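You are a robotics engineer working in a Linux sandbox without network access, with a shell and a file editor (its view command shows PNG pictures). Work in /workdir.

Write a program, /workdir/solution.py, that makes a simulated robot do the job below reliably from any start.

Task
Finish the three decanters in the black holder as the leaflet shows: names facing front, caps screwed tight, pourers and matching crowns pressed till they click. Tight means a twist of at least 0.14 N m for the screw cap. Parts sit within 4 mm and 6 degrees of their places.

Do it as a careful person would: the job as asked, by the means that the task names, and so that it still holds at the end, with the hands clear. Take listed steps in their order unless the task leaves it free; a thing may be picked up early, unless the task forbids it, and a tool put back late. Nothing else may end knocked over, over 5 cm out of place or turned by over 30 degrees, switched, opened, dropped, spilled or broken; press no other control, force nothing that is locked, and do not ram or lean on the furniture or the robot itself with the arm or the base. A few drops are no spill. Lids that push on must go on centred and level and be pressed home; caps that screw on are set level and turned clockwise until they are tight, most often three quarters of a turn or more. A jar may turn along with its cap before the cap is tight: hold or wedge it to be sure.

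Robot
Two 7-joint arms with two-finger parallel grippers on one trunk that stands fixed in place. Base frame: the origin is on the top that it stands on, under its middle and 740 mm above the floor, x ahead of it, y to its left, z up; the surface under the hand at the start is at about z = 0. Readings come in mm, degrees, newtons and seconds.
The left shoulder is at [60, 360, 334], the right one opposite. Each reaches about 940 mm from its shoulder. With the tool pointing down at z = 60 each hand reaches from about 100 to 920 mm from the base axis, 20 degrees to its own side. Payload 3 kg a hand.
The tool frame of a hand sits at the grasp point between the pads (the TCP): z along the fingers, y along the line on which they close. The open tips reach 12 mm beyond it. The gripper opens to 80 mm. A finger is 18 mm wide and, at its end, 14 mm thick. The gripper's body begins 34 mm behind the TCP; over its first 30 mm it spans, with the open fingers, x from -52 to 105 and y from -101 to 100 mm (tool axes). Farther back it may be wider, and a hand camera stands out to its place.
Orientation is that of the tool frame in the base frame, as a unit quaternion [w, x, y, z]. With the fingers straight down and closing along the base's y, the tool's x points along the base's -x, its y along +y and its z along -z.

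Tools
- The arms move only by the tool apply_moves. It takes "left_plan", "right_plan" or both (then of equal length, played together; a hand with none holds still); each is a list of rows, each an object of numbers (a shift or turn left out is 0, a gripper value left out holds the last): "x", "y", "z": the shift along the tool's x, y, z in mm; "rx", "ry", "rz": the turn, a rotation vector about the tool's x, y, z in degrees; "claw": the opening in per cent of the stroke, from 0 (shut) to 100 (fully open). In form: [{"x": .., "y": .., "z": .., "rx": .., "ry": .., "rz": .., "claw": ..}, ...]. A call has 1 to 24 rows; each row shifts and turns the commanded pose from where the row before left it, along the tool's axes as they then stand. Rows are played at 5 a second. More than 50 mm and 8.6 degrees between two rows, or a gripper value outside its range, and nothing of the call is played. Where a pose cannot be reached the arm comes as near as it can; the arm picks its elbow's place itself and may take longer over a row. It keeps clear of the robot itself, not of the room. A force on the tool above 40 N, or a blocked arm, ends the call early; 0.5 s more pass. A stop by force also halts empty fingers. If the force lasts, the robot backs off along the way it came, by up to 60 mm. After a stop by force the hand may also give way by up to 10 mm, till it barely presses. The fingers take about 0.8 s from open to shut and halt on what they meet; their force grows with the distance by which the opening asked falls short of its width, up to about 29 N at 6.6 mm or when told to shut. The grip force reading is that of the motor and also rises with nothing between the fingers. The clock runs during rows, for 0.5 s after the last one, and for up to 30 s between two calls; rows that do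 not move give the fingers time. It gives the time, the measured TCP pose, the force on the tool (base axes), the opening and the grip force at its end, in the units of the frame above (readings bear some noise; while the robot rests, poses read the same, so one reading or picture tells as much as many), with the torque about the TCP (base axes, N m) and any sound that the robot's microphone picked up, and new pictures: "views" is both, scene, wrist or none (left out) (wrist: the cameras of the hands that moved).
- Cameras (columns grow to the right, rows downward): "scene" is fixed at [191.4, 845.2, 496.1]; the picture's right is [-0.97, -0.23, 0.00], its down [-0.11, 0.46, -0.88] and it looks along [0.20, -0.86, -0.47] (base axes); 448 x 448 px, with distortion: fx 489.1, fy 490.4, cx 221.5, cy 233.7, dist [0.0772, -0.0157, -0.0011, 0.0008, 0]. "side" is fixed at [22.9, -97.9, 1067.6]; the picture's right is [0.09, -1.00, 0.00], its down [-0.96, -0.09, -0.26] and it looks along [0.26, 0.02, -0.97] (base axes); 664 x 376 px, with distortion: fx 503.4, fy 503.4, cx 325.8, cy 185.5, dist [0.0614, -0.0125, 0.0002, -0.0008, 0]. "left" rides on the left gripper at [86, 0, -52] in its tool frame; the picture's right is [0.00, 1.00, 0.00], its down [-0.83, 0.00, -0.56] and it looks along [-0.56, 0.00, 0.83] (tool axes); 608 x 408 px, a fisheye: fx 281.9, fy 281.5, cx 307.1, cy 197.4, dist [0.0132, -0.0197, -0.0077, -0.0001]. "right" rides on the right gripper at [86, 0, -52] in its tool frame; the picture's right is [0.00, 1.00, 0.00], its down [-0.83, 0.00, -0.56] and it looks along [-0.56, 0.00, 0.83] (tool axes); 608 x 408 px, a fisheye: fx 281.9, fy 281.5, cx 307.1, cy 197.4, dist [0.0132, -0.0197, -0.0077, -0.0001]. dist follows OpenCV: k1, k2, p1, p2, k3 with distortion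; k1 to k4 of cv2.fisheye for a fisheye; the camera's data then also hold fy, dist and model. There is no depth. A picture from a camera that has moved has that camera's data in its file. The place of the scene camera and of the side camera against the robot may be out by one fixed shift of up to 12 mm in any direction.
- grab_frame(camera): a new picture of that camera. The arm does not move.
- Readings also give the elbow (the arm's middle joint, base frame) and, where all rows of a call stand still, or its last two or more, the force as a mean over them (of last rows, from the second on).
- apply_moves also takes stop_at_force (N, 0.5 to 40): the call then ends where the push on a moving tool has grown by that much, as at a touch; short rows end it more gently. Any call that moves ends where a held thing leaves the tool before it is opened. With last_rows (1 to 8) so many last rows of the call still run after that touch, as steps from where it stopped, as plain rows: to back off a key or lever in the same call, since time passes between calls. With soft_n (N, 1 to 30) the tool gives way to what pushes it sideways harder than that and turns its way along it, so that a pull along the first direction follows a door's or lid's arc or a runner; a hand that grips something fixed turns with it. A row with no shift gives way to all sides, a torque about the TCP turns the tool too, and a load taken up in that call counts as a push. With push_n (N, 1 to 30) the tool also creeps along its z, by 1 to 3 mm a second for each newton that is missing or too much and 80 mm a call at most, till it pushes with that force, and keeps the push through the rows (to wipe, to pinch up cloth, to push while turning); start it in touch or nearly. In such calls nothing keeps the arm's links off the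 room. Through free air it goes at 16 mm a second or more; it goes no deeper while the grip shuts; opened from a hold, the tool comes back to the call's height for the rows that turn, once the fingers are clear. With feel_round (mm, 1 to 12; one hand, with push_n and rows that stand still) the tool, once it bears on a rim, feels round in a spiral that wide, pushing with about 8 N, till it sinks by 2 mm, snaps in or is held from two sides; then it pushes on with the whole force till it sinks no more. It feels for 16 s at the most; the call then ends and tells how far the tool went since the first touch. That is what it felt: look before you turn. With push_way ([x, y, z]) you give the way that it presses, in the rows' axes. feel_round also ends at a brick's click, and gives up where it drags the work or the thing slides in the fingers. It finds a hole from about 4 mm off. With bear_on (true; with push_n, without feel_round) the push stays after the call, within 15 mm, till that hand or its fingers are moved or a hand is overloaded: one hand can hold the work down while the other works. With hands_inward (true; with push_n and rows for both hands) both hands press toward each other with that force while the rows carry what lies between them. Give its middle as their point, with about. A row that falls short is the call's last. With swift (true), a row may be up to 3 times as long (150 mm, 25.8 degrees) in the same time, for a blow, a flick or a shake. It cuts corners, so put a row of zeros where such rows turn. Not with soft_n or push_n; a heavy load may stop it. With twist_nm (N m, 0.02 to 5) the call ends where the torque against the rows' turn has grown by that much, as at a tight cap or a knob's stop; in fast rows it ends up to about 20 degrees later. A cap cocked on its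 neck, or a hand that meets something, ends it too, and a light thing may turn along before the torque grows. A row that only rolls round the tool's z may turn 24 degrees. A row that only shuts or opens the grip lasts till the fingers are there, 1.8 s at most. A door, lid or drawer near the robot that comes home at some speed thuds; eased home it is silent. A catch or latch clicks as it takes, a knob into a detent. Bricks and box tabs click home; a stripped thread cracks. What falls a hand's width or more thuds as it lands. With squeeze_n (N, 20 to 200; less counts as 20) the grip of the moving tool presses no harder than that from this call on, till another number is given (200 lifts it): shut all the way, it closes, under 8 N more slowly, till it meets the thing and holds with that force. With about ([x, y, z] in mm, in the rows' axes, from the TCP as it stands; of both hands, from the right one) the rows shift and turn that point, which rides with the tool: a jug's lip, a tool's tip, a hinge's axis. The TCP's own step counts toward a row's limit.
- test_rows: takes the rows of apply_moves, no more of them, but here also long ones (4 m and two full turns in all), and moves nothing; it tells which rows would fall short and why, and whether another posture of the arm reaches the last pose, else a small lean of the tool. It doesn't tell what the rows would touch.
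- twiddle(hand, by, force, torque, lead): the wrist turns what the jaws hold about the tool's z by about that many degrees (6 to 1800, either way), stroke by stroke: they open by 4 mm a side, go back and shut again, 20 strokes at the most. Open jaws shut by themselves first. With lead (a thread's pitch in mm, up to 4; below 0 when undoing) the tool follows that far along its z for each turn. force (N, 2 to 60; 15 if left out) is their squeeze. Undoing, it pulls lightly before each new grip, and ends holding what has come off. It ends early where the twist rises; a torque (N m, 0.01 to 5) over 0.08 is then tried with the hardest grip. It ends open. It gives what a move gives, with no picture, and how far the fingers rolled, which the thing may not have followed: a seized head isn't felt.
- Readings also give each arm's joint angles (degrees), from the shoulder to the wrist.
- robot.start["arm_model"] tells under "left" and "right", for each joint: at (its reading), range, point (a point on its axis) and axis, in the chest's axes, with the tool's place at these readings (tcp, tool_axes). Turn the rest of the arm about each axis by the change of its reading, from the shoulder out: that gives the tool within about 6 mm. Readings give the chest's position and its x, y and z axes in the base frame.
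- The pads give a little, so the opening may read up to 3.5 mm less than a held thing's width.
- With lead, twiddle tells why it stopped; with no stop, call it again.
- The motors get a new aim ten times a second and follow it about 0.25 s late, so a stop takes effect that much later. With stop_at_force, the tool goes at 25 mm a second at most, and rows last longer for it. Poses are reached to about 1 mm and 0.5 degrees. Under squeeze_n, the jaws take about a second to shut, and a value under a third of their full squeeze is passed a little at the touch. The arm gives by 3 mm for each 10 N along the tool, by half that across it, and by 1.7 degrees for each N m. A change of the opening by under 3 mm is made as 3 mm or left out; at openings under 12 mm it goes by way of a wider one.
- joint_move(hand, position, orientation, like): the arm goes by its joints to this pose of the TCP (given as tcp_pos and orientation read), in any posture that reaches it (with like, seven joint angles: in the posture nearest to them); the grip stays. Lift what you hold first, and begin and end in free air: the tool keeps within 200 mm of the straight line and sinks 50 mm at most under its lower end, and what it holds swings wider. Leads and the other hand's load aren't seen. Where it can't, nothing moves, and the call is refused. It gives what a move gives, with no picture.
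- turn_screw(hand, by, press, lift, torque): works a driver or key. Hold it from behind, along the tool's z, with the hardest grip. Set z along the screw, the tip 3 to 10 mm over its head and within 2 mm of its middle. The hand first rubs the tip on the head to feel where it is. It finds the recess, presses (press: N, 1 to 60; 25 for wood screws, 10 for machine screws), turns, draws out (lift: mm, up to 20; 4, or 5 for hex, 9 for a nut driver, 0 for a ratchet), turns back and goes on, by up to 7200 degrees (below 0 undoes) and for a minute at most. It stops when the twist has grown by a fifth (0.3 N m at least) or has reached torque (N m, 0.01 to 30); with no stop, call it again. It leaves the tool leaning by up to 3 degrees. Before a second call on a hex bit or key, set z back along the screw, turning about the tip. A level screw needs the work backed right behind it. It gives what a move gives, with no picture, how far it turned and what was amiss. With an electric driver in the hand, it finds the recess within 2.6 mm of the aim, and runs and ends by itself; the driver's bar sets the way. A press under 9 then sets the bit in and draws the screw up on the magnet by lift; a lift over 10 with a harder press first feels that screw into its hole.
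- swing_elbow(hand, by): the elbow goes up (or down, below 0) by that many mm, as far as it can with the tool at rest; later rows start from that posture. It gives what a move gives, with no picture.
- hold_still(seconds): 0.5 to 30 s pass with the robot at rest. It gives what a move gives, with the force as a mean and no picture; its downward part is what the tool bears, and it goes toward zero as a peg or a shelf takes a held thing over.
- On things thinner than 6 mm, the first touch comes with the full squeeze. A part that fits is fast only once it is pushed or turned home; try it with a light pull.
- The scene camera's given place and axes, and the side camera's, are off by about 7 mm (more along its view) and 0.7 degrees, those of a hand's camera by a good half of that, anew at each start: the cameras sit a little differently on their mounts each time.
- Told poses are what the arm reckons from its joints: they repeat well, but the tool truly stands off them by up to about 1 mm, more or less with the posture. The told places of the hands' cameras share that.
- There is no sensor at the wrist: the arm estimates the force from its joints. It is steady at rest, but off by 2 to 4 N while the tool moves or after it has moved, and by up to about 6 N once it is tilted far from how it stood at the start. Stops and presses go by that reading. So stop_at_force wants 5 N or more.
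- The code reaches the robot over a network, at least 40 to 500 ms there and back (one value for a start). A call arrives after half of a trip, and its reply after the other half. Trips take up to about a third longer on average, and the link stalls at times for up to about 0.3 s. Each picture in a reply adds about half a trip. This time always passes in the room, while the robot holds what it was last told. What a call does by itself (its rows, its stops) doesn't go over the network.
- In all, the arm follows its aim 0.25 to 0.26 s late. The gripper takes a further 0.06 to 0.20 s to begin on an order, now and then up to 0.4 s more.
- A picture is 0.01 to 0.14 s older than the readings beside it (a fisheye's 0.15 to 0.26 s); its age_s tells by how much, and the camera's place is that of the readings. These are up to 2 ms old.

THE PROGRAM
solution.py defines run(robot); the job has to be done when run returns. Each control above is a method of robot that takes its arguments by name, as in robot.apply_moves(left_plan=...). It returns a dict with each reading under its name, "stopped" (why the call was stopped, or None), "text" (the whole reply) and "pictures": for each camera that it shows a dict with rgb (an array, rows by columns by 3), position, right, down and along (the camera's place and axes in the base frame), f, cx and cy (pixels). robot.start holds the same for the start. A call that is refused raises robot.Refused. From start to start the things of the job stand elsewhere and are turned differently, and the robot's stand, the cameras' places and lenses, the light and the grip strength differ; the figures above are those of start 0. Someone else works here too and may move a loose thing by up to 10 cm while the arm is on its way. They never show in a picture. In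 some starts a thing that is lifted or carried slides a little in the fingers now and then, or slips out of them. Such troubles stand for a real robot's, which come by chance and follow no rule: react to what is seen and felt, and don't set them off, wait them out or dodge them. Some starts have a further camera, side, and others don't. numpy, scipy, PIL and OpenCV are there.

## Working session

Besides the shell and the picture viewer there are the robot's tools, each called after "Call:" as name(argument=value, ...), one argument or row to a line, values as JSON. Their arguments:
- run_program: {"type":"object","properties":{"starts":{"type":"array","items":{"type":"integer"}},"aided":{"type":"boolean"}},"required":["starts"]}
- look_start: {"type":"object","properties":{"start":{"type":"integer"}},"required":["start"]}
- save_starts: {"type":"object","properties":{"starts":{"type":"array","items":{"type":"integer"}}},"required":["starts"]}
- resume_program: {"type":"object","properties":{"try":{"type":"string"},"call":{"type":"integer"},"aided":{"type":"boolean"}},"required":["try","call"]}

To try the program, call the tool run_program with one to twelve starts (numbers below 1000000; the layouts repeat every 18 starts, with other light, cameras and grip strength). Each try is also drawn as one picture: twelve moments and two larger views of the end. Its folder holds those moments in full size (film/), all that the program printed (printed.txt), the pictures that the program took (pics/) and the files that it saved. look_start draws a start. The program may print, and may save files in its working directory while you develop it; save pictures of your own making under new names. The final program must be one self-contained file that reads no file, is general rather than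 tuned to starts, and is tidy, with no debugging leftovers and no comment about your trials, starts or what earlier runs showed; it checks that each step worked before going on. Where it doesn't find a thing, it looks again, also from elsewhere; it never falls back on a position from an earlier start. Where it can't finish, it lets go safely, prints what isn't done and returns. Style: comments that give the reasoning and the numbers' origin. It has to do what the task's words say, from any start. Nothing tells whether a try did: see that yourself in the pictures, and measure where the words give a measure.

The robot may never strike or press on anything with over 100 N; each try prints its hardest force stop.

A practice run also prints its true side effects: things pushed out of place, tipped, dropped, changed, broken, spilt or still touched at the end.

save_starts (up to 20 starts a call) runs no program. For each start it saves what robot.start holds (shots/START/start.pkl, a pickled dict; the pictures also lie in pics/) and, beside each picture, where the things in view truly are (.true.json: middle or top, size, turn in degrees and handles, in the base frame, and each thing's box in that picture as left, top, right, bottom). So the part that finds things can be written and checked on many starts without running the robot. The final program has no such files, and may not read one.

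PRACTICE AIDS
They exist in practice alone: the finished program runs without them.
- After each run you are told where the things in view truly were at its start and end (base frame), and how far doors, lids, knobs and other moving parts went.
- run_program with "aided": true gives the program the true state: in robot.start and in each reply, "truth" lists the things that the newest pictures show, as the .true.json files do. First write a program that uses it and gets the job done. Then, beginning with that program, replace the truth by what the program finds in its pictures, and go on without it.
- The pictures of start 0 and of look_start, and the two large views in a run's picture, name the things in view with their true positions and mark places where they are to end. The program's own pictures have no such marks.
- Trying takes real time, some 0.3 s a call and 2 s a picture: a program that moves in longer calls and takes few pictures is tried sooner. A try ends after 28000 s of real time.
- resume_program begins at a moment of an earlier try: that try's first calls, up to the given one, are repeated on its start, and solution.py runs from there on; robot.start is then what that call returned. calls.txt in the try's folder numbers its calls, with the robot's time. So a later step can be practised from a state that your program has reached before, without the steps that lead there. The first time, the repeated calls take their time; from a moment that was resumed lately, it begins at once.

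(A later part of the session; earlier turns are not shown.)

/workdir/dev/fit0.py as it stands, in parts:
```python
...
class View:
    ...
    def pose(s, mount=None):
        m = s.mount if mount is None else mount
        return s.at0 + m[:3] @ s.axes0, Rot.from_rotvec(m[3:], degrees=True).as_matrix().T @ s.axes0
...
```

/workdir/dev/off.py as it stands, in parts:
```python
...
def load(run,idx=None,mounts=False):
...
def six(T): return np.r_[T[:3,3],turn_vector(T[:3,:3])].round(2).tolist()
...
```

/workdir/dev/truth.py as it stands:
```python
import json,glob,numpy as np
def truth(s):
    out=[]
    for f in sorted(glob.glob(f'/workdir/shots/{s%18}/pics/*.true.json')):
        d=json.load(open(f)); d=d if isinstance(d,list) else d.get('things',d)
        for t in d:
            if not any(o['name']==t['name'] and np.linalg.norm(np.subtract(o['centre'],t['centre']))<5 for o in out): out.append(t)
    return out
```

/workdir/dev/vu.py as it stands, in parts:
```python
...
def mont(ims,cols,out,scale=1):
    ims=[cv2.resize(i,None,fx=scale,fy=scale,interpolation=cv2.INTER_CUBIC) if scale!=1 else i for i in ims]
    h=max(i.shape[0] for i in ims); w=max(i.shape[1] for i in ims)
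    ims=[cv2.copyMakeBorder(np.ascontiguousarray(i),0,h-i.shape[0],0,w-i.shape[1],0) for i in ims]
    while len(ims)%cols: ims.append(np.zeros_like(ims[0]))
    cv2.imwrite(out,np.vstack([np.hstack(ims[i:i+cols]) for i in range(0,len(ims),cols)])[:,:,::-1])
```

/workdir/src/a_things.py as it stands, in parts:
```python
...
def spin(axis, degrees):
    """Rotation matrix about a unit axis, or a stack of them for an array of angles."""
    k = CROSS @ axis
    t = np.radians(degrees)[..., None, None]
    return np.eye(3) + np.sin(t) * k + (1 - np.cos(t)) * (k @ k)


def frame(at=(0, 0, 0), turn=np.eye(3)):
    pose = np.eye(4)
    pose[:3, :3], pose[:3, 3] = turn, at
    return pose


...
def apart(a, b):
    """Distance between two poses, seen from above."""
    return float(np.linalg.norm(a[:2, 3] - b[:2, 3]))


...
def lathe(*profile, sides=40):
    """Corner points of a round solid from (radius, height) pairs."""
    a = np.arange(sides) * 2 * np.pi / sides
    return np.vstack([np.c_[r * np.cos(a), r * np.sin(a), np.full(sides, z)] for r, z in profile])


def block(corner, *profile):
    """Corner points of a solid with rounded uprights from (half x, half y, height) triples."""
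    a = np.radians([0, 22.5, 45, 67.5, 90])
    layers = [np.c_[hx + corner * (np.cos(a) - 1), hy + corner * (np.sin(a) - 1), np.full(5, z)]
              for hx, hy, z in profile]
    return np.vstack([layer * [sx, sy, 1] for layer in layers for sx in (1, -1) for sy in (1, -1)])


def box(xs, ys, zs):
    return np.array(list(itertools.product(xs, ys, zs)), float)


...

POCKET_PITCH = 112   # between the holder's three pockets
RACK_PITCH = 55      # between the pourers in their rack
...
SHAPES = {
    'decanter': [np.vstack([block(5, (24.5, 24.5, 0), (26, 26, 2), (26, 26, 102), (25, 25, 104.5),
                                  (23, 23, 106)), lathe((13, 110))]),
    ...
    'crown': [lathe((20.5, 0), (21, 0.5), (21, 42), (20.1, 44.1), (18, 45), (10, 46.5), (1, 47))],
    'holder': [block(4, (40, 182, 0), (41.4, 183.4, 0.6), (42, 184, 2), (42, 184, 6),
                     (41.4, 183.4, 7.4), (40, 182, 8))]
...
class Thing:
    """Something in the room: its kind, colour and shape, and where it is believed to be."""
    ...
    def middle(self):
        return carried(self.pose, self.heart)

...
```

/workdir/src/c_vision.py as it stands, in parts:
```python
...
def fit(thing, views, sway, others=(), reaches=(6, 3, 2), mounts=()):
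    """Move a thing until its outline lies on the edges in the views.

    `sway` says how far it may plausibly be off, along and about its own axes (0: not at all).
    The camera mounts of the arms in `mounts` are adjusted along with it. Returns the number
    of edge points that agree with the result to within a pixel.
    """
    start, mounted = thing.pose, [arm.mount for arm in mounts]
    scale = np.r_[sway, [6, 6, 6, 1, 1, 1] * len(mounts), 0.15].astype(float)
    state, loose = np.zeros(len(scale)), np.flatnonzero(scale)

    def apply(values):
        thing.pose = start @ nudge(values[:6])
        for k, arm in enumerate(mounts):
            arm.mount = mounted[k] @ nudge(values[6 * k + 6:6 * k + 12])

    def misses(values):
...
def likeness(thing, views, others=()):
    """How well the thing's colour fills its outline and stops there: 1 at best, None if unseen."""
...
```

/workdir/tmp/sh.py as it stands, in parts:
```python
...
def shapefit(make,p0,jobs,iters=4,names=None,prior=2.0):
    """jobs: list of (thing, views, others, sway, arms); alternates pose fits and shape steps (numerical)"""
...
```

```bash
cd /workdir; python3 - <<'E'
import re
p='src/a_things.py'; s=open(p).read()
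s=s.replace("POCKET_PITCH = 112 ","POCKET_PITCH = 110 ")
a=s.index("    'holder': [block(4"); b=s.index("    'rack':")
s=s[:a]+"""    'holder': [box((-41.8, 41.8), (-184.8, 184.8), (0, 6))]
              + [box((-38.2, 38.2), (y - 40.2, y + 40.2), (6, 28.2)) for y in (-POCKET_PITCH, 0, POCKET_PITCH)],
"""+s[b:]
open(p,'w').write(s)
E
cat > tmp/s3.py <<'E'
exec(open('tmp/sh.py').read())
NM={'decanter':'%s decanter','crown':'%s crown','cap':'screw cap','collar':'neck collar'}
def prep(run):
    arms,V=load(run); D=[pickle.load(open(f'runs/{run}/v{v.n:03d}.pkl','rb')) for v in V]
    hp=[t for t in D[-1]['things'] if t[0]=='holder'][0][2]; H=Thing('holder','black',hp)
    fit(H,V[:14],(10,10,0,0,0,3),reaches=(12,8,5,3,2,2),mounts=list(arms.values()))
    print(run,six(H.pose),[six(a.mount) for a in arms.values()],[six(d['mount']) for d in (D[23],D[19])])
    return arms,V,D,H
if __name__=='__main__':
  R=[prep(r) for r in ('016_start4','016_start0')]
  def jobs(kind,maxr,sway,held=False):
    out=[]
    for arms,V,D,H in R:
        for v,d in zip(V[14:],D[14:]):
            th=[Thing(*t) for t in d['things']]
            for t in th:
                isheld=d['held'] and np.allclose(t.pose,d['pose']@d['hold'])
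                if t.kind==kind and np.linalg.norm(t.middle-v.eye)<maxr and bool(isheld)==held:
                    o=[x for x in th if x is not t]
                    if (likeness(t,[v],o) or 0)>.6: out.append((t,[v],o,sway,[]))
    print(kind,len(out)); return out
  def dec(p):
    h,c,e,top,sh,e2=p
    return [np.vstack([block(c,(h-1.5,h-1.5,0),(h,h,2),(h,h,top),(h-e,h-e,top+2.5),(h-e2,h-e2,top+4)),lathe((13,sh))]),lathe((12.5,106),(12.5,136))]
  shapefit(dec,[26,5,1,102,110,3],jobs('decanter',330,(3,3,0.3,0,0,3)))
  shapefit(lambda p:[lathe((p[0]-.5,0),(p[0],.5),(p[0],p[1]-1),(p[0]-p[2],p[1]))],[21,12,1],[j for j in jobs('collar',260,(3,3,0.3,0,0,0)) if j[0].pose[2,3]<5])
  shapefit(lambda p:[lathe((p[0],0),(p[0],p[1]),(p[2],p[1]+1.5),(p[3],p[1]+2.2),(7,p[4]))],[16.5,32,15.8,14.5,35],[j for j in jobs('cap',260,(3,3,0.3,0,0,0)) if j[0].pose[2,3]<5])
  shapefit(lambda p:[lathe((p[0]-.5,0),(p[0],.5),(p[0],p[1]),(p[2],p[1]+2.1),(p[3],p[1]+3),(10,p[4]),(1,p[4]+.5))],[21,42,20.1,18,46.5],[j for j in jobs('crown',260,(3,3,0.3,0,0,0)) if j[0].pose[2,3]<5])
E
python3 tmp/s3.py
```

```text
016_start4 [295.62, 59.48, 0.0, 0.0, 0.0, 0.06] [[4.86, 3.23, 5.64, -0.75, 0.18, 0.16], [1.21, 2.64, 0.13, 0.06, 0.16, -0.16]] [[5.24, 4.35, 6.25, -0.62, 0.1, 0.15], [1.39, 3.55, 0.33, 0.16, 0.13, -0.17]]
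016_start0 [294.34, -38.79, 0.0, 0.0, 0.0, -0.01] [[1.07, -0.48, -2.77, 0.06, -0.35, 0.33], [-1.31, -1.75, -2.89, 0.08, -0.23, 0.04]] [[-1.94, -0.78, -2.04, 0.2, -0.12, 0.07], [-1.94, -0.78, -2.04, 0.2, -0.12, 0.07]]
decanter 130
0 [ 25.95   6.08   0.57 101.07 110.     2.28] med 0.405
1 [ 25.82   6.25   0.53 101.12 110.     2.09] med 0.282
2 [ 25.75   6.32   0.59 101.37 110.     2.1 ] med 0.252
3 [ 25.7    6.36   0.51 101.39 110.     1.86] med 0.245
  sd [0.02 0.04 0.02 0.09 0.8  0.1 ]
collar 78
0 [20.74 12.55  1.01] med 0.246
1 [20.64 12.79  1.06] med 0.214
2 [20.58 12.96  1.32] med 0.211
3 [20.55 13.04  1.43] med 0.208
  sd [0.03 0.08 0.15]
cap 25
0 [16.48 32.33 15.85 14.5  35.  ] med 0.311
1 [16.46 32.44 15.88 14.5  35.  ] med 0.262
2 [16.46 32.46 15.91 14.5  35.  ] med 0.254
3 [16.46 32.43 15.95 14.5  35.  ] med 0.259
  sd [0.02 0.11 0.07 0.8  0.8 ]
crown 36
0 [20.85 42.03 19.77 18.   46.5 ] med 0.391
1 [20.77 42.22 19.46 17.04 46.5 ] med 0.274
2 [20.72 42.41 19.2  17.04 46.5 ] med 0.244
3 [20.67 42.58 18.98 17.04 46.5 ] med 0.225
  sd [0.02 0.06 0.06 0.8  0.8 ]
```

```bash
cd /workdir; python3 - <<'E'
import sys; sys.path.insert(0,'dev')
from truth import truth
for t in truth(4): print({k:v for k,v in t.items() if k!='box'})
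E
grep -n "hold n\|seat n\|touched" runs/016_start0/log.txt | cut -c1-230
```

```text
{'name': 'red decanter', 'centre': [476.0, 349.0, 68.0], 'size': [52.0, 52.0, 136.0], 'yaw': -70.0, 'tilt': 0, 'foot_top_z': [0.0, 136.0]}
{'name': 'neck collar', 'centre': [496.0, 271.0, 6.0], 'size': [42.0, 42.0, 12.0], 'yaw': -127.0, 'tilt': 0, 'foot_top_z': [0.0, 12.0]}
{'name': 'blue decanter', 'centre': [385.0, 235.0, 68.0], 'size': [52.0, 52.0, 136.0], 'yaw': 3.0, 'tilt': 0, 'foot_top_z': [0.0, 136.0]}
{'name': 'neck collar', 'centre': [452.0, 179.0, 6.0], 'size': [42.0, 42.0, 12.0], 'yaw': -171.0, 'tilt': 0, 'foot_top_z': [0.0, 12.0]}
{'name': 'green decanter', 'centre': [312.0, 347.0, 68.0], 'size': [52.0, 52.0, 136.0], 'yaw': -39.0, 'tilt': 0, 'foot_top_z': [0.0, 136.0]}
{'name': 'neck collar', 'centre': [379.0, 69.0, 6.0], 'size': [42.0, 42.0, 12.0], 'yaw': -177.0, 'tilt': 0, 'foot_top_z': [0.0, 12.0]}
{'name': 'pourer', 'centre': [245.0, -215.0, 15.0], 'size': [24.0, 24.0, 27.0], 'yaw': -90.0, 'tilt': 0, 'foot_top_z': [2.0, 29.0]}
{'name': 'screw cap', 'centre': [337.0, -167.0, 18.0], 'size': [33.0, 33.0, 35.0], 'yaw': -97.0, 'tilt': 0, 'foot_top_z': [0.0, 35.0]}
{'name': 'red crown', 'centre': [442.0, -261.0, 24.0], 'size': [42.0, 42.0, 47.0], 'yaw': -85.0, 'tilt': 0, 'foot_top_z': [0.0, 47.0]}
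{'name': 'pourer', 'centre': [245.0, -270.0, 15.0], 'size': [24.0, 24.0, 27.0], 'yaw': -90.0, 'tilt': 0, 'foot_top_z': [2.0, 29.0]}
{'name': 'screw cap', 'centre': [376.0, -292.0, 18.0], 'size': [33.0, 33.0, 35.0], 'yaw': -95.0, 'tilt': 0, 'foot_top_z': [0.0, 35.0]}
{'name': 'blue crown', 'centre': [445.0, -353.0, 24.0], 'size': [42.0, 42.0, 47.0], 'yaw': -79.0, 'tilt': 0, 'foot_top_z': [0.0, 47.0]}
{'name': 'pourer', 'centre': [245.0, -325.0, 15.0], 'size': [24.0, 24.0, 27.0], 'yaw': -90.0, 'tilt': 0, 'foot_top_z': [2.0, 29.0]}
{'name': 'screw cap', 'centre': [367.0, -373.0, 18.0], 'size': [33.0, 33.0, 35.0], 'yaw': -96.0, 'tilt': 0, 'foot_top_z': [0.0, 35.0]}
{'name': 'green crown', 'centre': [475.0, -148.0, 24.0], 'size': [42.0, 42.0, 47.0], 'yaw': 168.0, 'tilt': 0, 'foot_top_z': [0.0, 47.0]}
{'name': 'decanter leaflet', 'centre': [620.0, 8.0, 133.0], 'size': [420.0, 193.0, 265.0], 'yaw': -89.0, 'tilt': 0, 'foot_top_z': [0.0, 265.0]}
76:hold n 99 [  0.67   0.65 124.04] change [0.56 0.53 0.34] [-0.   0.2 -0.2] like 0.8816793893129771 | at [294.9, -150.1, 122.3] yaw 0.6 true [295.0, -149.0, 123.0] yaw 91.0 tilt 0
82:touched at 7.8 home 8 heard  | at [294.9, -150.2, 75.8] yaw -0.0 true [295.0, -150.0, 76.0] yaw 91.0 tilt 0
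106:hold n 81 [ 33.99  -0.4  121.12] change [ 1.51 -0.34  0.41] [-0.1 -0.1  0.1] like 0.9215686274509803 | at [294.5, -37.1, 122.1] yaw 179.9 true [295.0, -36.0, 123.0] yaw 91.0 tilt 0
112:touched at 24.2 home 8 heard  | at [295.3, -38.7, 92.2] yaw 179.8 true [296.0, -39.0, 93.0] yaw 91.0 tilt 1
117:hold n 97 [ 33.07  -0.4  121.61] change [-0.92 -0.01  0.49] [-0.1 -0.1  0.1] like 0.8881578947368421 | at [294.4, -39.2, 122.8] yaw 179.7 true [295.0, -38.0, 124.0] yaw 91.0 tilt 1
123:touched at 7.8 home 8 heard  | at [294.4, -39.5, 75.8] yaw -179.8 true [295.0, -39.0, 77.0] yaw 91.0 tilt 1
144:hold n 99 [ -2.7    0.55 125.29] change [-2.01  0.26  0.39] [ 0.1  0.3 -1.4] like 0.9395161290322581 | at [294.2, 75.4, 123.0] yaw 1.5 true [295.0, 73.0, 123.0] yaw 90.0 tilt 0
150:touched at 7.8 home 8 heard  | at [294.7, 72.9, 75.8] yaw 0.2 true [296.0, 70.0, 76.0] yaw 89.0 tilt 0
176:hold n 76 [-3.55  0.04 15.33] change [ 0.99 -0.   -0.64] [-0.  -0.1  0. ] like 0.9625 | at [295.5, -148.7, 174.9] true [295.0, -149.0, 174.0] yaw 7.0 tilt 0
177:seat n 91 moved [-0.06  1.07] | at [295.1, -148.6, 76.0] yaw 0.6 true [295.0, -150.0, 76.0] yaw 91.0 tilt 0
183:touched at 114.7 home 114 heard  | at [295.1, -149.4, 120.7] true [295.0, -150.0, 120.0] yaw 7.0 tilt 0
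214:hold n 69 [ 0.28 -0.   13.6 ] change [ 0.27  0.   -0.8 ] [ 0.  -0.1 -0. ] like 1.0 | at [294.5, -39.8, 174.7] true [294.0, -40.0, 174.0] yaw -46.0 tilt 0
215:seat n 91 moved [ 1.  -0.1] | at [295.1, -39.7, 76.0] yaw 0.1 true [295.0, -40.0, 76.0] yaw 91.0 tilt 0
221:touched at 114.7 home 114 heard  | at [296.0, -39.4, 120.7] true [296.0, -40.0, 120.0] yaw -46.0 tilt 0
245:hold n 73 [-3.35  0.04 15.27] change [ 0.98 -0.   -0.76] [-0.  -0.1  0. ] like 0.8536585365853657 | at [295.0, 73.2, 174.8] true [295.0, 73.0, 174.0] yaw -128.0 tilt 0
246:seat n 105 moved [ 1.09 -0.95] | at [295.8, 71.2, 76.0] yaw -0.5 true [295.0, 70.0, 76.0] yaw 90.0 tilt 0
252:touched at 114.5 home 114 heard  | at [295.2, 70.9, 120.5] true [295.0, 71.0, 120.0] yaw -128.0 tilt 0
```

```bash
cd /workdir; python3 - <<'E'
p='src/a_things.py'; s=open(p).read()
a=s.index("    'decanter': [np.vstack"); b=s.index("    'holder':")
s=s[:a]+"""    'decanter': [np.vstack([block(6.2, (24.3, 24.3, 0), (25.8, 25.8, 2), (25.8, 25.8, 101.4), (25.2, 25.2, 104),
                                  (23.8, 23.8, 105.4)), lathe((13, 110))]),
                 lathe((12.5, 106), (12.5, 136))],
    'collar': [lathe((20.2, 0), (20.7, 0.5), (20.7, 11.4), (19.5, 12.4))],
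    'pourer': [lathe((12, 12), (12, 21)), lathe((6.5, 21), (6.5, 27)), lathe((8.5, 0), (8.5, 12))],
    'cap': [lathe((16.5, 0), (16.5, 32.3), (15.9, 33.8), (14.5, 34.5), (7, 35))],
    'crown': [lathe((20.3, 0), (20.8, 0.5), (20.8, 42.4), (19.2, 44.5), (17, 45.4), (10, 46.5), (1, 47))],
"""+s[b:]
open(p,'w').write(s)
p='src/c_vision.py'; s=open(p).read()
s=s.replace("[6, 6, 6, 1, 1, 1] * len(mounts), 0.15]","[6, 6, 6, 1, 1, 1] * len(mounts), 0.4]")
open(p,'w').write(s)
E
cat > tmp/s4.py <<'E'
exec(open('tmp/s3.py').read().split("if __name__")[0])
def tr(d,t):
    T=d['truth']; T=T.get('things',T) if isinstance(T,dict) else T
    nm='pourer' if t.kind=='pourer' else NM[t.kind].replace('%s',t.colour)
    c=[x for x in T if x['name']==nm]
    return np.array(min(c,key=lambda x:np.linalg.norm(np.array(x['centre'])-t.middle))['centre']) if c else np.full(3,np.nan)
np.set_printoptions(suppress=True,precision=1)
for run in ('016_start4','016_start0'):
    arms,V,D,H=prep(run)
    for k in range(15,len(V)):
        d,v=D[k],V[k]
        if not d['held']: continue
        if d['held'][0]!='decanter' and not (D[k-1]['held'] and k%1==0 and abs(D[k-1]['joints'][6]-d['joints'][6])>40): continue
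        th=[Thing(*t) for t in d['things']]; part=[t for t in th if np.allclose(t.pose,d['pose']@d['hold'])][0]
        o=lambda t:[x for x in th if x is not t]
        out=f'{v.n} {d["side"][0]} {part} '; p0=part.middle
        if part.kind!='pourer':
            closing=d['hold'][1,:3]; q=np.degrees(np.arctan2(closing[1],closing[0]))-90
            if part.kind!='decanter': part.pose=part.pose@frame(turn=spin(Z,q))
            n=fit(part,[v],(2,.01,.7,0,.5,0) if part.kind!='decanter' else (1,1,.7,.3,.3,1.5),o(part),(10,5,3,2))
            out+=f'n {n} chg(tool) {(part.middle-p0)@d["pose"][:3,:3]} bias {part.bias:.2f} '
        e=part.middle-tr(d,part); out+=f'err {e} '
        if part.kind!='decanter':
            dec=min([t for t in th if t.kind=='decanter'],key=lambda t:apart(t.pose,part.pose))
            n=fit(dec,V[k-1:k+1],(1.5,1.5,0,0,0,2),o(dec)); e2=dec.middle-tr(d,dec); out+=f'| dec n {n} {dec.middle[:2]} err {e2[:2]} b {dec.bias:.2f} rel(tool) {((e-e2)*[1,1,0]@d["pose"][:3,:3])[:2]}'
            if part.kind=='crown':
                cap=min([t for t in th if t.kind=='cap'],key=lambda t:apart(t.pose,part.pose))
                n=fit(cap,V[k-1:k+1],(1.5,1.5,.5,0,0,0),o(cap)); e2=cap.middle-tr(d,cap); out+=f'| cap n {n} {cap.middle} b {cap.bias:.2f} rel {((e-e2)*[1,1,0]@d["pose"][:3,:3])[:2]}'
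        print(out)
E
python3 tmp/s4.py; grep -A12 "pick red crown" runs/016_start4/log.txt | cut -c1-200; grep -B6 "touched at 16" runs/016_start4/log.txt | cut -c1-200 | head -24
```

```text
016_start4 [295.62, 59.48, 0.0, 0.0, 0.0, 0.06] [[4.86, 3.24, 5.62, -0.75, 0.18, 0.16], [1.22, 2.65, 0.11, 0.06, 0.16, -0.16]] [[5.24, 4.35, 6.25, -0.62, 0.1, 0.15], [1.39, 3.55, 0.33, 0.16, 0.13, -0.17]]
16 r green decanter n 115 chg(tool) [ 0.1 -1.4 -0.1] bias -0.07 err [ 0.6 -1.2 -0.4] 
19 r blue decanter n 99 chg(tool) [ 3.  -0.8  1.3] bias -0.15 err [ 0.5  0.1 -1.6] 
22 r red decanter n 100 chg(tool) [-0.5 -1.4  0. ] bias 0.08 err [ 1.4 -1.  -0.2] 
26 l collar n 74 chg(tool) [0.6 0.  0.1] bias -0.18 err [-0.6 -0.2 -0.3] | dec n 163 [294.9 -50.9] err [-0.1  0.1] b 0.78 rel(tool) [-0.3 -0.5]
30 r collar n 42 chg(tool) [ 2.1 -0.   0.2] bias -0.04 err [-0.3 -0.8 -0.1] | dec n 163 [296.1  59.7] err [ 1.1 -0.3] b 0.57 rel(tool) [0.5 1.4]
34 r collar n 35 chg(tool) [ 0.6 -0.  -0.1] bias -0.05 err [-0.5 -1.1  0.7] | dec n 174 [295.7 170.2] err [ 1.7 -0.8] b 0.52 rel(tool) [0.2 2.2]
38 l pourer err [-0.4 -0.8  0.1] | dec n 113 [295.  -50.7] err [0.  0.3] b 0.22 rel(tool) [-1.2 -0.1]
42 l pourer err [-0.2 -0.2  0.1] | dec n 86 [295.8  60. ] err [ 0.8 -0. ] b 0.02 rel(tool) [-0.2 -1. ]
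46 l pourer err [ 0.5 -0.9 -0.6] | dec n 100 [294.2 170.9] err [-0.8 -0.1] b 0.33 rel(tool) [-1.   1.1]
50 l cap n 91 chg(tool) [ 0.9 -0.  -0.8] bias -0.12 err [0.6 0.9 0. ] | dec n 89 [295.2 -50.1] err [ 0.2 -1.1] b 0.11 rel(tool) [2.  0.2]
54 l cap n 47 chg(tool) [0.2 0.  0.2] bias 0.04 err [-0.2 -0.7 -1.2] | dec n 79 [296.3  59.4] err [ 1.3 -0.6] b 0.12 rel(tool) [-0.4 -1.5]
58 l cap n 48 chg(tool) [-0.1 -0.  -0.4] bias -0.22 err [-0.4  0.5 -0.2] | dec n 85 [295.2 170.6] err [ 1.2 -0.4] b -0.03 rel(tool) [ 0.7 -1.7]
62 l green crown n 87 chg(tool) [0.8 0.  0.4] bias -0.22 err [-0.1  0.5 -1.1] | dec n 96 [295.2 -49.6] err [0.2 0.4] b 0.42 rel(tool) [ 0.1 -0.4]| cap n 66 [295.3 -49.9 145.1] b -0.22 rel [ 0.4 -0.4]
66 r blue crown n 57 chg(tool) [ 2.5 -0.   0.7] bias 0.06 err [ 0.5 -0.9 -0.7] | dec n 64 [296.6  59.6] err [ 1.6 -0.4] b 0.11 rel(tool) [-0.2  1.1]| cap n 20 [296.3  60.  145.5] b -0.08 rel [0.3 1.1]
70 r red crown n 39 chg(tool) [ 1.8 -0.  -0.3] bias -0.21 err [ 0.3 -0.7  0.6] | dec n 87 [295.9 169.8] err [ 0.9 -0.2] b 0.08 rel(tool) [0.3 0.7]| cap n 24 [296.1 169.5 145.5] b -0.01 rel [0.  0.9]
71 r red crown n 54 chg(tool) [-1.3  0.   0.9] bias 0.33 err [ 0.3  0.3 -0.3] | dec n 91 [295.9 169.8] err [ 0.9 -0.2] b 0.16 rel(tool) [0.5 0.7]| cap n 24 [296.1 169.6 145.5] b 0.04 rel [0.7 0.9]
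72 r red crown n 38 chg(tool) [ 0.7 -0.  -0. ] bias -0.06 err [ 0.  -1.1  1.1] | dec n 92 [295.9 169.8] err [ 0.9 -0.2] b 0.20 rel(tool) [0.7 1.1]| cap n 22 [296.1 169.6 145.5] b 0.07 rel [0.5 1.2]
73 r red crown n 41 chg(tool) [-1.2  0.   0.7] bias 0.28 err [ 0.8  0.5 -0.1] | dec n 90 [295.9 169.8] err [ 0.9 -0.2] b 0.16 rel(tool) [-0.   0.7]| cap n 26 [296.1 169.5 145.6] b 0.02 rel [0. 1.]
74 r red crown n 43 chg(tool) [ 0.8 -0.   0.1] bias -0.09 err [ 0.5 -2.1  0.4] | dec n 93 [295.8 169.8] err [ 0.8 -0.2] b 0.16 rel(tool) [1.7 0.8]| cap n 22 [296.1 169.5 145.5] b 0.03 rel [1.4 1. ]
75 r red crown n 49 chg(tool) [-1.2  0.   0.7] bias 0.27 err [ 0.3  0.2 -0.1] | dec n 94 [295.8 170. ] err [ 0.8 -0. ] b 0.15 rel(tool) [0.4 0.3]| cap n 24 [296.1 169.8 145.5] b -0.01 rel [0.6 0.6]
76 r red crown n 43 chg(tool) [ 1. -0. -0.] bias -0.14 err [ 0.6 -2.1  0.7] | dec n 91 [295.8 170. ] err [ 0.8 -0. ] b 0.13 rel(tool) [1.9 0.8]| cap n 20 [296.2 169.8 145.5] b 0.01 rel [1.7 1.1]
77 r red crown n 59 chg(tool) [-0.9  0.   0.9] bias 0.32 err [ 0.3 -0.6 -0.1] | dec n 89 [295.9 170. ] err [ 0.9 -0. ] b 0.11 rel(tool) [ 0.7 -0.4]| cap n 22 [296.2 169.8 145.5] b 0.09 rel [ 1.  -0.2]
78 r red crown n 34 chg(tool) [ 0.8 -0.  -0. ] bias -0.06 err [-0.  -1.7  0.6] | dec n 89 [295.9 170. ] err [ 0.9 -0. ] b 0.10 rel(tool) [1.3 1.3]| cap n 24 [296.2 169.8 145.4] b 0.02 rel [1.1 1.5]
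79 r red crown n 37 chg(tool) [-1.2  0.   1. ] bias 0.36 err [-0.4  0.3 -0.3] | dec n 91 [295.9 169.8] err [ 0.9 -0.2] b 0.11 rel(tool) [1.1 0.8]| cap n 25 [296.2 169.6 145.4] b -0.00 rel [1.4 1.1]
80 r red crown n 37 chg(tool) [ 0.8 -0.   0.2] bias -0.05 err [ 0.9 -1.5  0.9] | dec n 89 [296.1 169.8] err [ 1.1 -0.2] b 0.09 rel(tool) [1.2 0.5]| cap n 21 [296.3 169.6 145.5] b -0.03 rel [1.  0.7]
016_start0 [294.34, -38.78, 0.0, 0.0, 0.0, -0.01] [[1.06, -0.47, -2.81, 0.06, -0.35, 0.33], [-1.3, -1.74, -2.92, 0.08, -0.23, 0.04]] [[-1.94, -0.78, -2.04, 0.2, -0.12, 0.07], [-1.94, -0.78, -2.04, 0.2, -0.12, 0.07]]
17 l green decanter n 113 chg(tool) [1.9 0.1 0.3] bias -0.28 err [ 0.1  0.4 -0.7] 
20 r blue decanter n 109 chg(tool) [ 3.3 -0.5  0. ] bias -0.25 err [ 0.2  0.6 -1. ] 
21 r blue decanter n 103 chg(tool) [ 0.5 -0.4  0.4] bias 0.07 err [-0.4  0.1 -1.5] 
24 r red decanter n 107 chg(tool) [-0.6  1.3  0.2] bias 0.24 err [-1.3  0.5  0.2] 
28 l collar n 78 chg(tool) [ 1.6 -0.  -0.3] bias -0.44 err [0.7 1.  0.9] | dec n 88 [ 295.2 -148.5] err [0.2 1.5] b -0.20 rel(tool) [-0.3  0.7]
33 l collar n 70 chg(tool) [ 1.1  0.  -0.6] bias -0.33 err [0.8 1.  0.7] | dec n 89 [295.1 -39.5] err [0.1 0.5] b 0.05 rel(tool) [0.7 0.5]
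37 l collar n 74 chg(tool) [ 1.6 -0.  -0.4] bias -0.55 err [0.1 0.9 0.8] | dec n 99 [295.8  71.3] err [0.8 1.3] b -0.00 rel(tool) [-0.4 -0.7]
pick red crown right yaw 15 lean -5 (0.08, 39, 50, [15, 17, 0, 152, 0, 16, 0]) | at [442.3, -261.6, 23.5] true [442.0, -261.0, 24.0] yaw -85.0 tilt 0
   . #443 819 r joint   at [441.7, -261.6, 135.0] j [24, -1, -9, 154, -1, 32, 0] F [-0.9, 1.4, 0.2] w 60.2  {'LIKE': [14.0, -1.0, 0.0, 154.0, -0.0, 32.0, -0.0]}
   . #444 820 r joint   at [442.6, -261.9, 100.1] j [14, 5, 0, 154, -1, 26, 0] F [0.5, 1.6, 0.2] w 60.2  
   . #445 821 r apply 1x{claw:75.0}  at [442.3, -261.7, 100.0] j [14, 5, 0, 154, -1, 26, 0] F [0.4, 1.8, 0.2] w 60.2  
   . view 68 real 937 s
refit by [0.2 0.1] | at [442.5, -261.5, 23.5] true [442.0, -261.0, 24.0] yaw -85.0 tilt 0
   . #448 824 r apply 2x{x:-1.6,z:17.4} {'stop_at_force': 9} at [442.1, -261.9, 65.1] j [14, 11, 0, 153, -1, 20, 0] F [0.6, 0.9, 0.0] w 60.2  
   . #449 826 r apply 1x{x:-2.1,y:0.3,z:18.2} {'stop_at_force': 9} at [442.6, -261.6, 46.6] j [14, 15, 0, 152, -1, 18, 0] F [1.5, 0.6, -0.5] w 60.2  
   . #450 827 r apply 1x{x:-1.0,y:0.1,z:11.8} {'stop_at_force': 9} at [442.7, -260.6, 35.1] j [14, 17, 0, 152, -1, 16, 0] F [-0.8, 2.2, 1.4] w 60.2  
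came down: off [0.2  0.93 0.36]
   . #451 828 r apply 1x{claw:0.0}  at [442.7, -261.0, 35.0] j [14, 17, 0, 152, -1, 16, 0] F [-0.4, 1.0, 1.3] w 40.6  
   . #452 829 r apply 3x{x:0.6,z:-7.3}  at [442.9, -261.0, 56.8] j [14, 13, 0, 153, -1, 19, 0] F [0.7, -0.6, -0.3] w 40.6  
   . #453 830 r apply 1x{x:2.2,z:-24.9}  at [442.9, -261.2, 82.1] j [14, 8, 0, 153, -1, 23, 0] F [-0.5, 1.5, 0.4] w 40.6  
seat n 81 moved [ 1.01 -0.92] | at [296.3, 169.7, 76.0] yaw 1.0 true [295.0, 170.0, 76.0] yaw 91.0 tilt 0
   . #462 842 r apply 1x{x:-1.0,y:-0.7,z:9.7} {'stop_at_force': 9} at [295.7, 171.1, 212.8] j [69, 15, -2, 116, -4, 52, -36] F [-0.1, -0.1, 0.1] w 40.6  
   . #463 843 r apply 1x{x:-0.6,y:-0.1,z:6.5} {'stop_at_force': 9} at [295.8, 171.3, 205.4] j [69, 16, -2, 116, -4, 51, -36] F [-0.6, 1.6, 0.1] w 40.6  
   . #464 844 r apply 1x{x:-0.3,z:4.1} {'stop_at_force': 9} at [295.7, 171.3, 202.1] j [69, 16, -2, 116, -4, 51, -36] F [-0.7, 0.8, 0.1] w 40.6  
came down: off [-0.15  0.08  0.82]
   . #465 845 r apply 10x{x:-0.4,z:4.5} {'stop_at_force': 6} at [296.2, 171.7, 196.0] j [69, 17, -2, 116, -4, 50, -36] F [0.0, 0.6, 1.6] w 40.6 stopped in row 3 (right hand): the force on the tool cha
touched at 161.7 home 126 heard  | at [296.6, 170.2, 185.2] true [296.0, 171.0, 185.0] yaw 4.0 tilt 0
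--
seat n 81 moved [0.05 0.18] | at [296.4, 169.9, 76.0] yaw 1.5 true [295.0, 170.0, 76.0] yaw 91.0 tilt 0
   . #473 855 r apply 1x{x:-1.1,y:-0.1,z:9.2,ry:-0.1} {'stop_at_force': 9} at [295.8, 171.2, 212.5] j [68, 16, -1, 116, -4, 52, -36] F [1.1, 1.0, -0.5] w 40.6  
   . #474 856 r apply 1x{x:-1.0,y:-0.2,z:6.4} {'stop_at_force': 9} at [295.7, 172.4, 205.8] j [68, 16, -1, 116, -4, 52, -36] F [0.6, 0.3, 0.4] w 40.6  
   . #475 857 r apply 1x{x:0.4,z:4.8} {'stop_at_force': 9} at [296.3, 171.3, 201.2] j [68, 17, -1, 116, -4, 51, -36] F [-0.3, 1.3, -0.4] w 40.6  
came down: off [ 0.42 -0.35  0.19]
   . #476 858 r apply 9x{x:-0.4,z:5.0} {'stop_at_force': 6} at [295.6, 171.5, 195.8] j [68, 17, -1, 116, -4, 50, -36] F [-0.2, 1.2, 0.1] w 40.6 stopped in row 3 (right hand): the force on the tool cha
touched at 161.8 home 126 heard  | at [296.1, 169.8, 185.3] true [296.0, 171.0, 184.0] yaw 4.0 tilt 0
--
seat n 82 moved [-0.07 -0.1 ] | at [296.3, 169.8, 76.0] yaw 1.1 true [295.0, 170.0, 76.0] yaw 91.0 tilt 0
   . #484 869 r apply 1x{x:-0.3,y:0.1,z:8.7} {'stop_at_force': 9} at [295.9, 171.5, 213.2] j [68, 15, -1, 116, -4, 52, -36] F [-0.5, 2.3, 1.0] w 40.6  
   . #485 869 r apply 1x{x:-0.1,y:0.1,z:6.9} {'stop_at_force': 9} at [295.8, 170.7, 206.2] j [68, 16, -1, 116, -4, 51, -36] F [0.0, 2.0, 0.4] w 40.6  
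   . #486 870 r apply 1x{x:-0.7,y:-0.2,z:4.9} {'stop_at_force': 9} at [296.0, 170.8, 200.6] j [68, 16, -1, 117, -4, 50, -36] F [0.4, 1.0, 0.6] w 40.6  
came down: off [ 0.07 -0.22 -0.69]
   . #487 871 r apply 9x{x:-0.4,z:4.9} {'stop_at_force': 6} at [295.7, 171.2, 195.5] j [67, 17, -1, 117, -4, 50, -36] F [-1.0, 1.4, 0.1] w 40.6 stopped in row 3 (right hand): the force on the tool cha
touched at 161.2 home 126 heard  | at [296.1, 169.9, 184.7] true [296.0, 171.0, 184.0] yaw 4.0 tilt 0
--
```

```bash
cd /workdir; sed -i 's/(2,.01,.7,0,.5,0)/(2,1,.7,0,.5,0)/' tmp/s4.py; python3 tmp/s4.py | grep -v pourer | cut -c1-200
```

```text
016_start4 [295.62, 59.48, 0.0, 0.0, 0.0, 0.06] [[4.86, 3.24, 5.62, -0.75, 0.18, 0.16], [1.22, 2.65, 0.11, 0.06, 0.16, -0.16]] [[5.24, 4.35, 6.25, -0.62, 0.1, 0.15], [1.39, 3.55, 0.33, 0.16, 0.13, -0.
16 r green decanter n 115 chg(tool) [ 0.1 -1.4 -0.1] bias -0.07 err [ 0.6 -1.2 -0.4] 
19 r blue decanter n 99 chg(tool) [ 3.  -0.8  1.3] bias -0.15 err [ 0.5  0.1 -1.6] 
22 r red decanter n 100 chg(tool) [-0.5 -1.4  0. ] bias 0.08 err [ 1.4 -1.  -0.2] 
26 l collar n 80 chg(tool) [ 1.1  0.4 -0.3] bias -0.08 err [-0.2  0.3  0. ] | dec n 163 [294.9 -50.9] err [-0.1  0.1] b 0.78 rel(tool) [ 0.2 -0.1]
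30 r collar n 81 chg(tool) [ 2.7 -1.3 -0.3] bias -0.14 err [ 1.  -1.5  0.3] | dec n 163 [296.1  59.7] err [ 1.1 -0.3] b 0.57 rel(tool) [1.2 0.1]
34 r collar n 74 chg(tool) [ 1.  -1.3 -0.3] bias -0.07 err [ 0.8 -1.5  0.8] | dec n 174 [295.7 170.2] err [ 1.7 -0.8] b 0.52 rel(tool) [0.7 0.9]
50 l cap n 90 chg(tool) [ 0.7 -0.1 -0.7] bias -0.21 err [ 0.5  0.8 -0.1] | dec n 89 [295.2 -50.1] err [ 0.2 -1.1] b 0.11 rel(tool) [1.9 0.1]
54 l cap n 71 chg(tool) [ 0.8  0.7 -0.4] bias -0.36 err [ 0.6 -0.3 -0.5] | dec n 79 [296.3  59.4] err [ 1.3 -0.6] b 0.12 rel(tool) [ 0.1 -0.8]
58 l cap n 63 chg(tool) [ 0.1  0.5 -0.6] bias -0.40 err [ 0.1  0.6 -0. ] | dec n 82 [295.2 170.6] err [ 1.2 -0.4] b -0.03 rel(tool) [ 0.9 -1.2]
62 l green crown n 93 chg(tool) [0.9 0.3 0.4] bias 0.11 err [ 0.2  0.6 -1.1] | dec n 96 [295.2 -49.6] err [0.2 0.4] b 0.42 rel(tool) [ 0.3 -0.1]| cap n 46 [295.2 -49.9 145.4] b -0.10 rel [ 0.6 -0.1]
66 r blue crown n 104 chg(tool) [ 2.6 -1.1  0.3] bias -0.17 err [ 1.5 -0.3 -0.3] | dec n 64 [296.6  59.6] err [ 1.6 -0.4] b 0.11 rel(tool) [-0.1 -0. ]| cap n 19 [296.2  59.9 145.5] b -0.06 rel [ 0.3 -
70 r red crown n 106 chg(tool) [ 1.9 -1.2 -0.2] bias -0.05 err [ 1.4 -0.5  0.6] | dec n 87 [295.9 169.8] err [ 0.9 -0.2] b 0.08 rel(tool) [ 0.4 -0.5]| cap n 26 [296.1 169.5 145.5] b 0.02 rel [ 0.1 -0.
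71 r red crown n 105 chg(tool) [-1.4 -0.7  0.8] bias 0.49 err [ 0.5 -0.4 -0.2] | dec n 91 [295.9 169.8] err [ 0.9 -0.2] b 0.16 rel(tool) [ 0.4 -0.1]| cap n 24 [296.1 169.6 145.5] b 0.03 rel [0.6 0.2]
72 r red crown n 108 chg(tool) [ 0.5 -1.4  0.2] bias 0.20 err [ 1.3 -0.6  0.9] | dec n 92 [295.9 169.8] err [ 0.9 -0.2] b 0.20 rel(tool) [ 0.5 -0.3]| cap n 25 [296.1 169.6 145.5] b 0.04 rel [ 0.2 -0.2
73 r red crown n 106 chg(tool) [-1.3 -1.   0.8] bias 0.47 err [ 1.2 -0.4 -0.1] | dec n 90 [295.9 169.8] err [ 0.9 -0.2] b 0.16 rel(tool) [-0.2 -0.3]| cap n 25 [296.1 169.5 145.5] b 0.04 rel [-0.1  0. 
74 r red crown n 104 chg(tool) [ 0.4 -1.   0.4] bias 0.25 err [ 1.4 -1.5  0.1] | dec n 93 [295.8 169.8] err [ 0.8 -0.2] b 0.16 rel(tool) [ 1.4 -0.2]| cap n 24 [296.1 169.5 145.5] b 0.02 rel [1. 0.]
75 r red crown n 105 chg(tool) [-1.3 -0.8  0.7] bias 0.44 err [ 0.6 -0.6 -0.1] | dec n 94 [295.8 170. ] err [ 0.8 -0. ] b 0.15 rel(tool) [ 0.3 -0.5]| cap n 23 [296.1 169.8 145.5] b 0.01 rel [ 0.5 -0.2
76 r red crown n 108 chg(tool) [ 0.7 -1.1  0.2] bias 0.21 err [ 1.5 -1.5  0.5] | dec n 91 [295.8 170. ] err [ 0.8 -0. ] b 0.13 rel(tool) [ 1.6 -0.3]| cap n 23 [296.2 169.8 145.5] b 0.02 rel [ 1.4 -0. 
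77 r red crown n 105 chg(tool) [-0.9 -0.7  0.9] bias 0.46 err [ 0.5 -1.3 -0.1] | dec n 89 [295.9 170. ] err [ 0.9 -0. ] b 0.11 rel(tool) [ 0.7 -1.1]| cap n 25 [296.2 169.8 145.4] b 0.06 rel [ 0.9 -0.8
78 r red crown n 108 chg(tool) [ 0.7 -1.5  0.2] bias 0.18 err [ 1.4 -1.2  0.4] | dec n 89 [295.9 170. ] err [ 0.9 -0. ] b 0.10 rel(tool) [ 1.3 -0.2]| cap n 26 [296.2 169.8 145.4] b 0.02 rel [1. 0.]
79 r red crown n 106 chg(tool) [-1.5 -1.   1.1] bias 0.56 err [ 0.1 -0.6 -0.5] | dec n 91 [295.9 169.8] err [ 0.9 -0.2] b 0.11 rel(tool) [ 0.8 -0.1]| cap n 24 [296.2 169.6 145.4] b 0.02 rel [1.1 0.1]
80 r red crown n 108 chg(tool) [ 0.4 -1.2  0.5] bias 0.30 err [ 1.9 -0.8  0.6] | dec n 89 [296.1 169.8] err [ 1.1 -0.2] b 0.09 rel(tool) [ 0.8 -0.6]| cap n 25 [296.3 169.6 145.5] b -0.00 rel [ 0.5 -0.
016_start0 [294.34, -38.78, 0.0, 0.0, 0.0, -0.01] [[1.06, -0.47, -2.81, 0.06, -0.35, 0.33], [-1.3, -1.74, -2.92, 0.08, -0.23, 0.04]] [[-1.94, -0.78, -2.04, 0.2, -0.12, 0.07], [-1.94, -0.78, -2.04, 0.2
17 l green decanter n 113 chg(tool) [1.9 0.1 0.3] bias -0.28 err [ 0.1  0.4 -0.7] 
20 r blue decanter n 109 chg(tool) [ 3.3 -0.5  0. ] bias -0.25 err [ 0.2  0.6 -1. ] 
21 r blue decanter n 103 chg(tool) [ 0.5 -0.4  0.4] bias 0.07 err [-0.4  0.1 -1.5] 
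24 r red decanter n 107 chg(tool) [-0.6  1.3  0.2] bias 0.24 err [-1.3  0.5  0.2] 
28 l collar n 79 chg(tool) [ 1.6 -0.2 -0.3] bias -0.47 err [0.5 1.1 0.9] | dec n 88 [ 295.2 -148.5] err [0.2 1.5] b -0.19 rel(tool) [-0.3  0.4]
33 l collar n 71 chg(tool) [ 1.2  0.1 -0.7] bias -0.33 err [0.9 1.  0.8] | dec n 89 [295.1 -39.5] err [0.1 0.5] b 0.05 rel(tool) [0.8 0.5]
37 l collar n 75 chg(tool) [ 1.7  0.1 -0.5] bias -0.56 err [0.1 1.  0.9] | dec n 99 [295.8  71.3] err [0.8 1.3] b -0.00 rel(tool) [-0.3 -0.6]
```

```bash
cd /workdir; cat > tmp/crop.py <<'E'
import sys,pickle; sys.path.insert(0,'dev')
from vu import mont
# usage: crop.py scale cols x0,y0,x1,y1 run:idx,idx ...
sc=float(sys.argv[1]); cols=int(sys.argv[2]); x0,y0,x1,y1=map(int,sys.argv[3].split(',')); ims=[]
for a in sys.argv[4:]:
    r,ix=a.split(':')
    for i in ix.split(','): ims.append(pickle.load(open(f'runs/{r}/v{int(i):03d}.pkl','rb'))['pic']['rgb'][::-1,::-1][y0:y1,x0:x1])
mont(ims,cols,'tmp/a.png',sc)
E
python3 tmp/crop.py 2.4 4 220,40,390,290 016_start4:36,37,38,39,44,45,46,47
```

```text
(no output)
```

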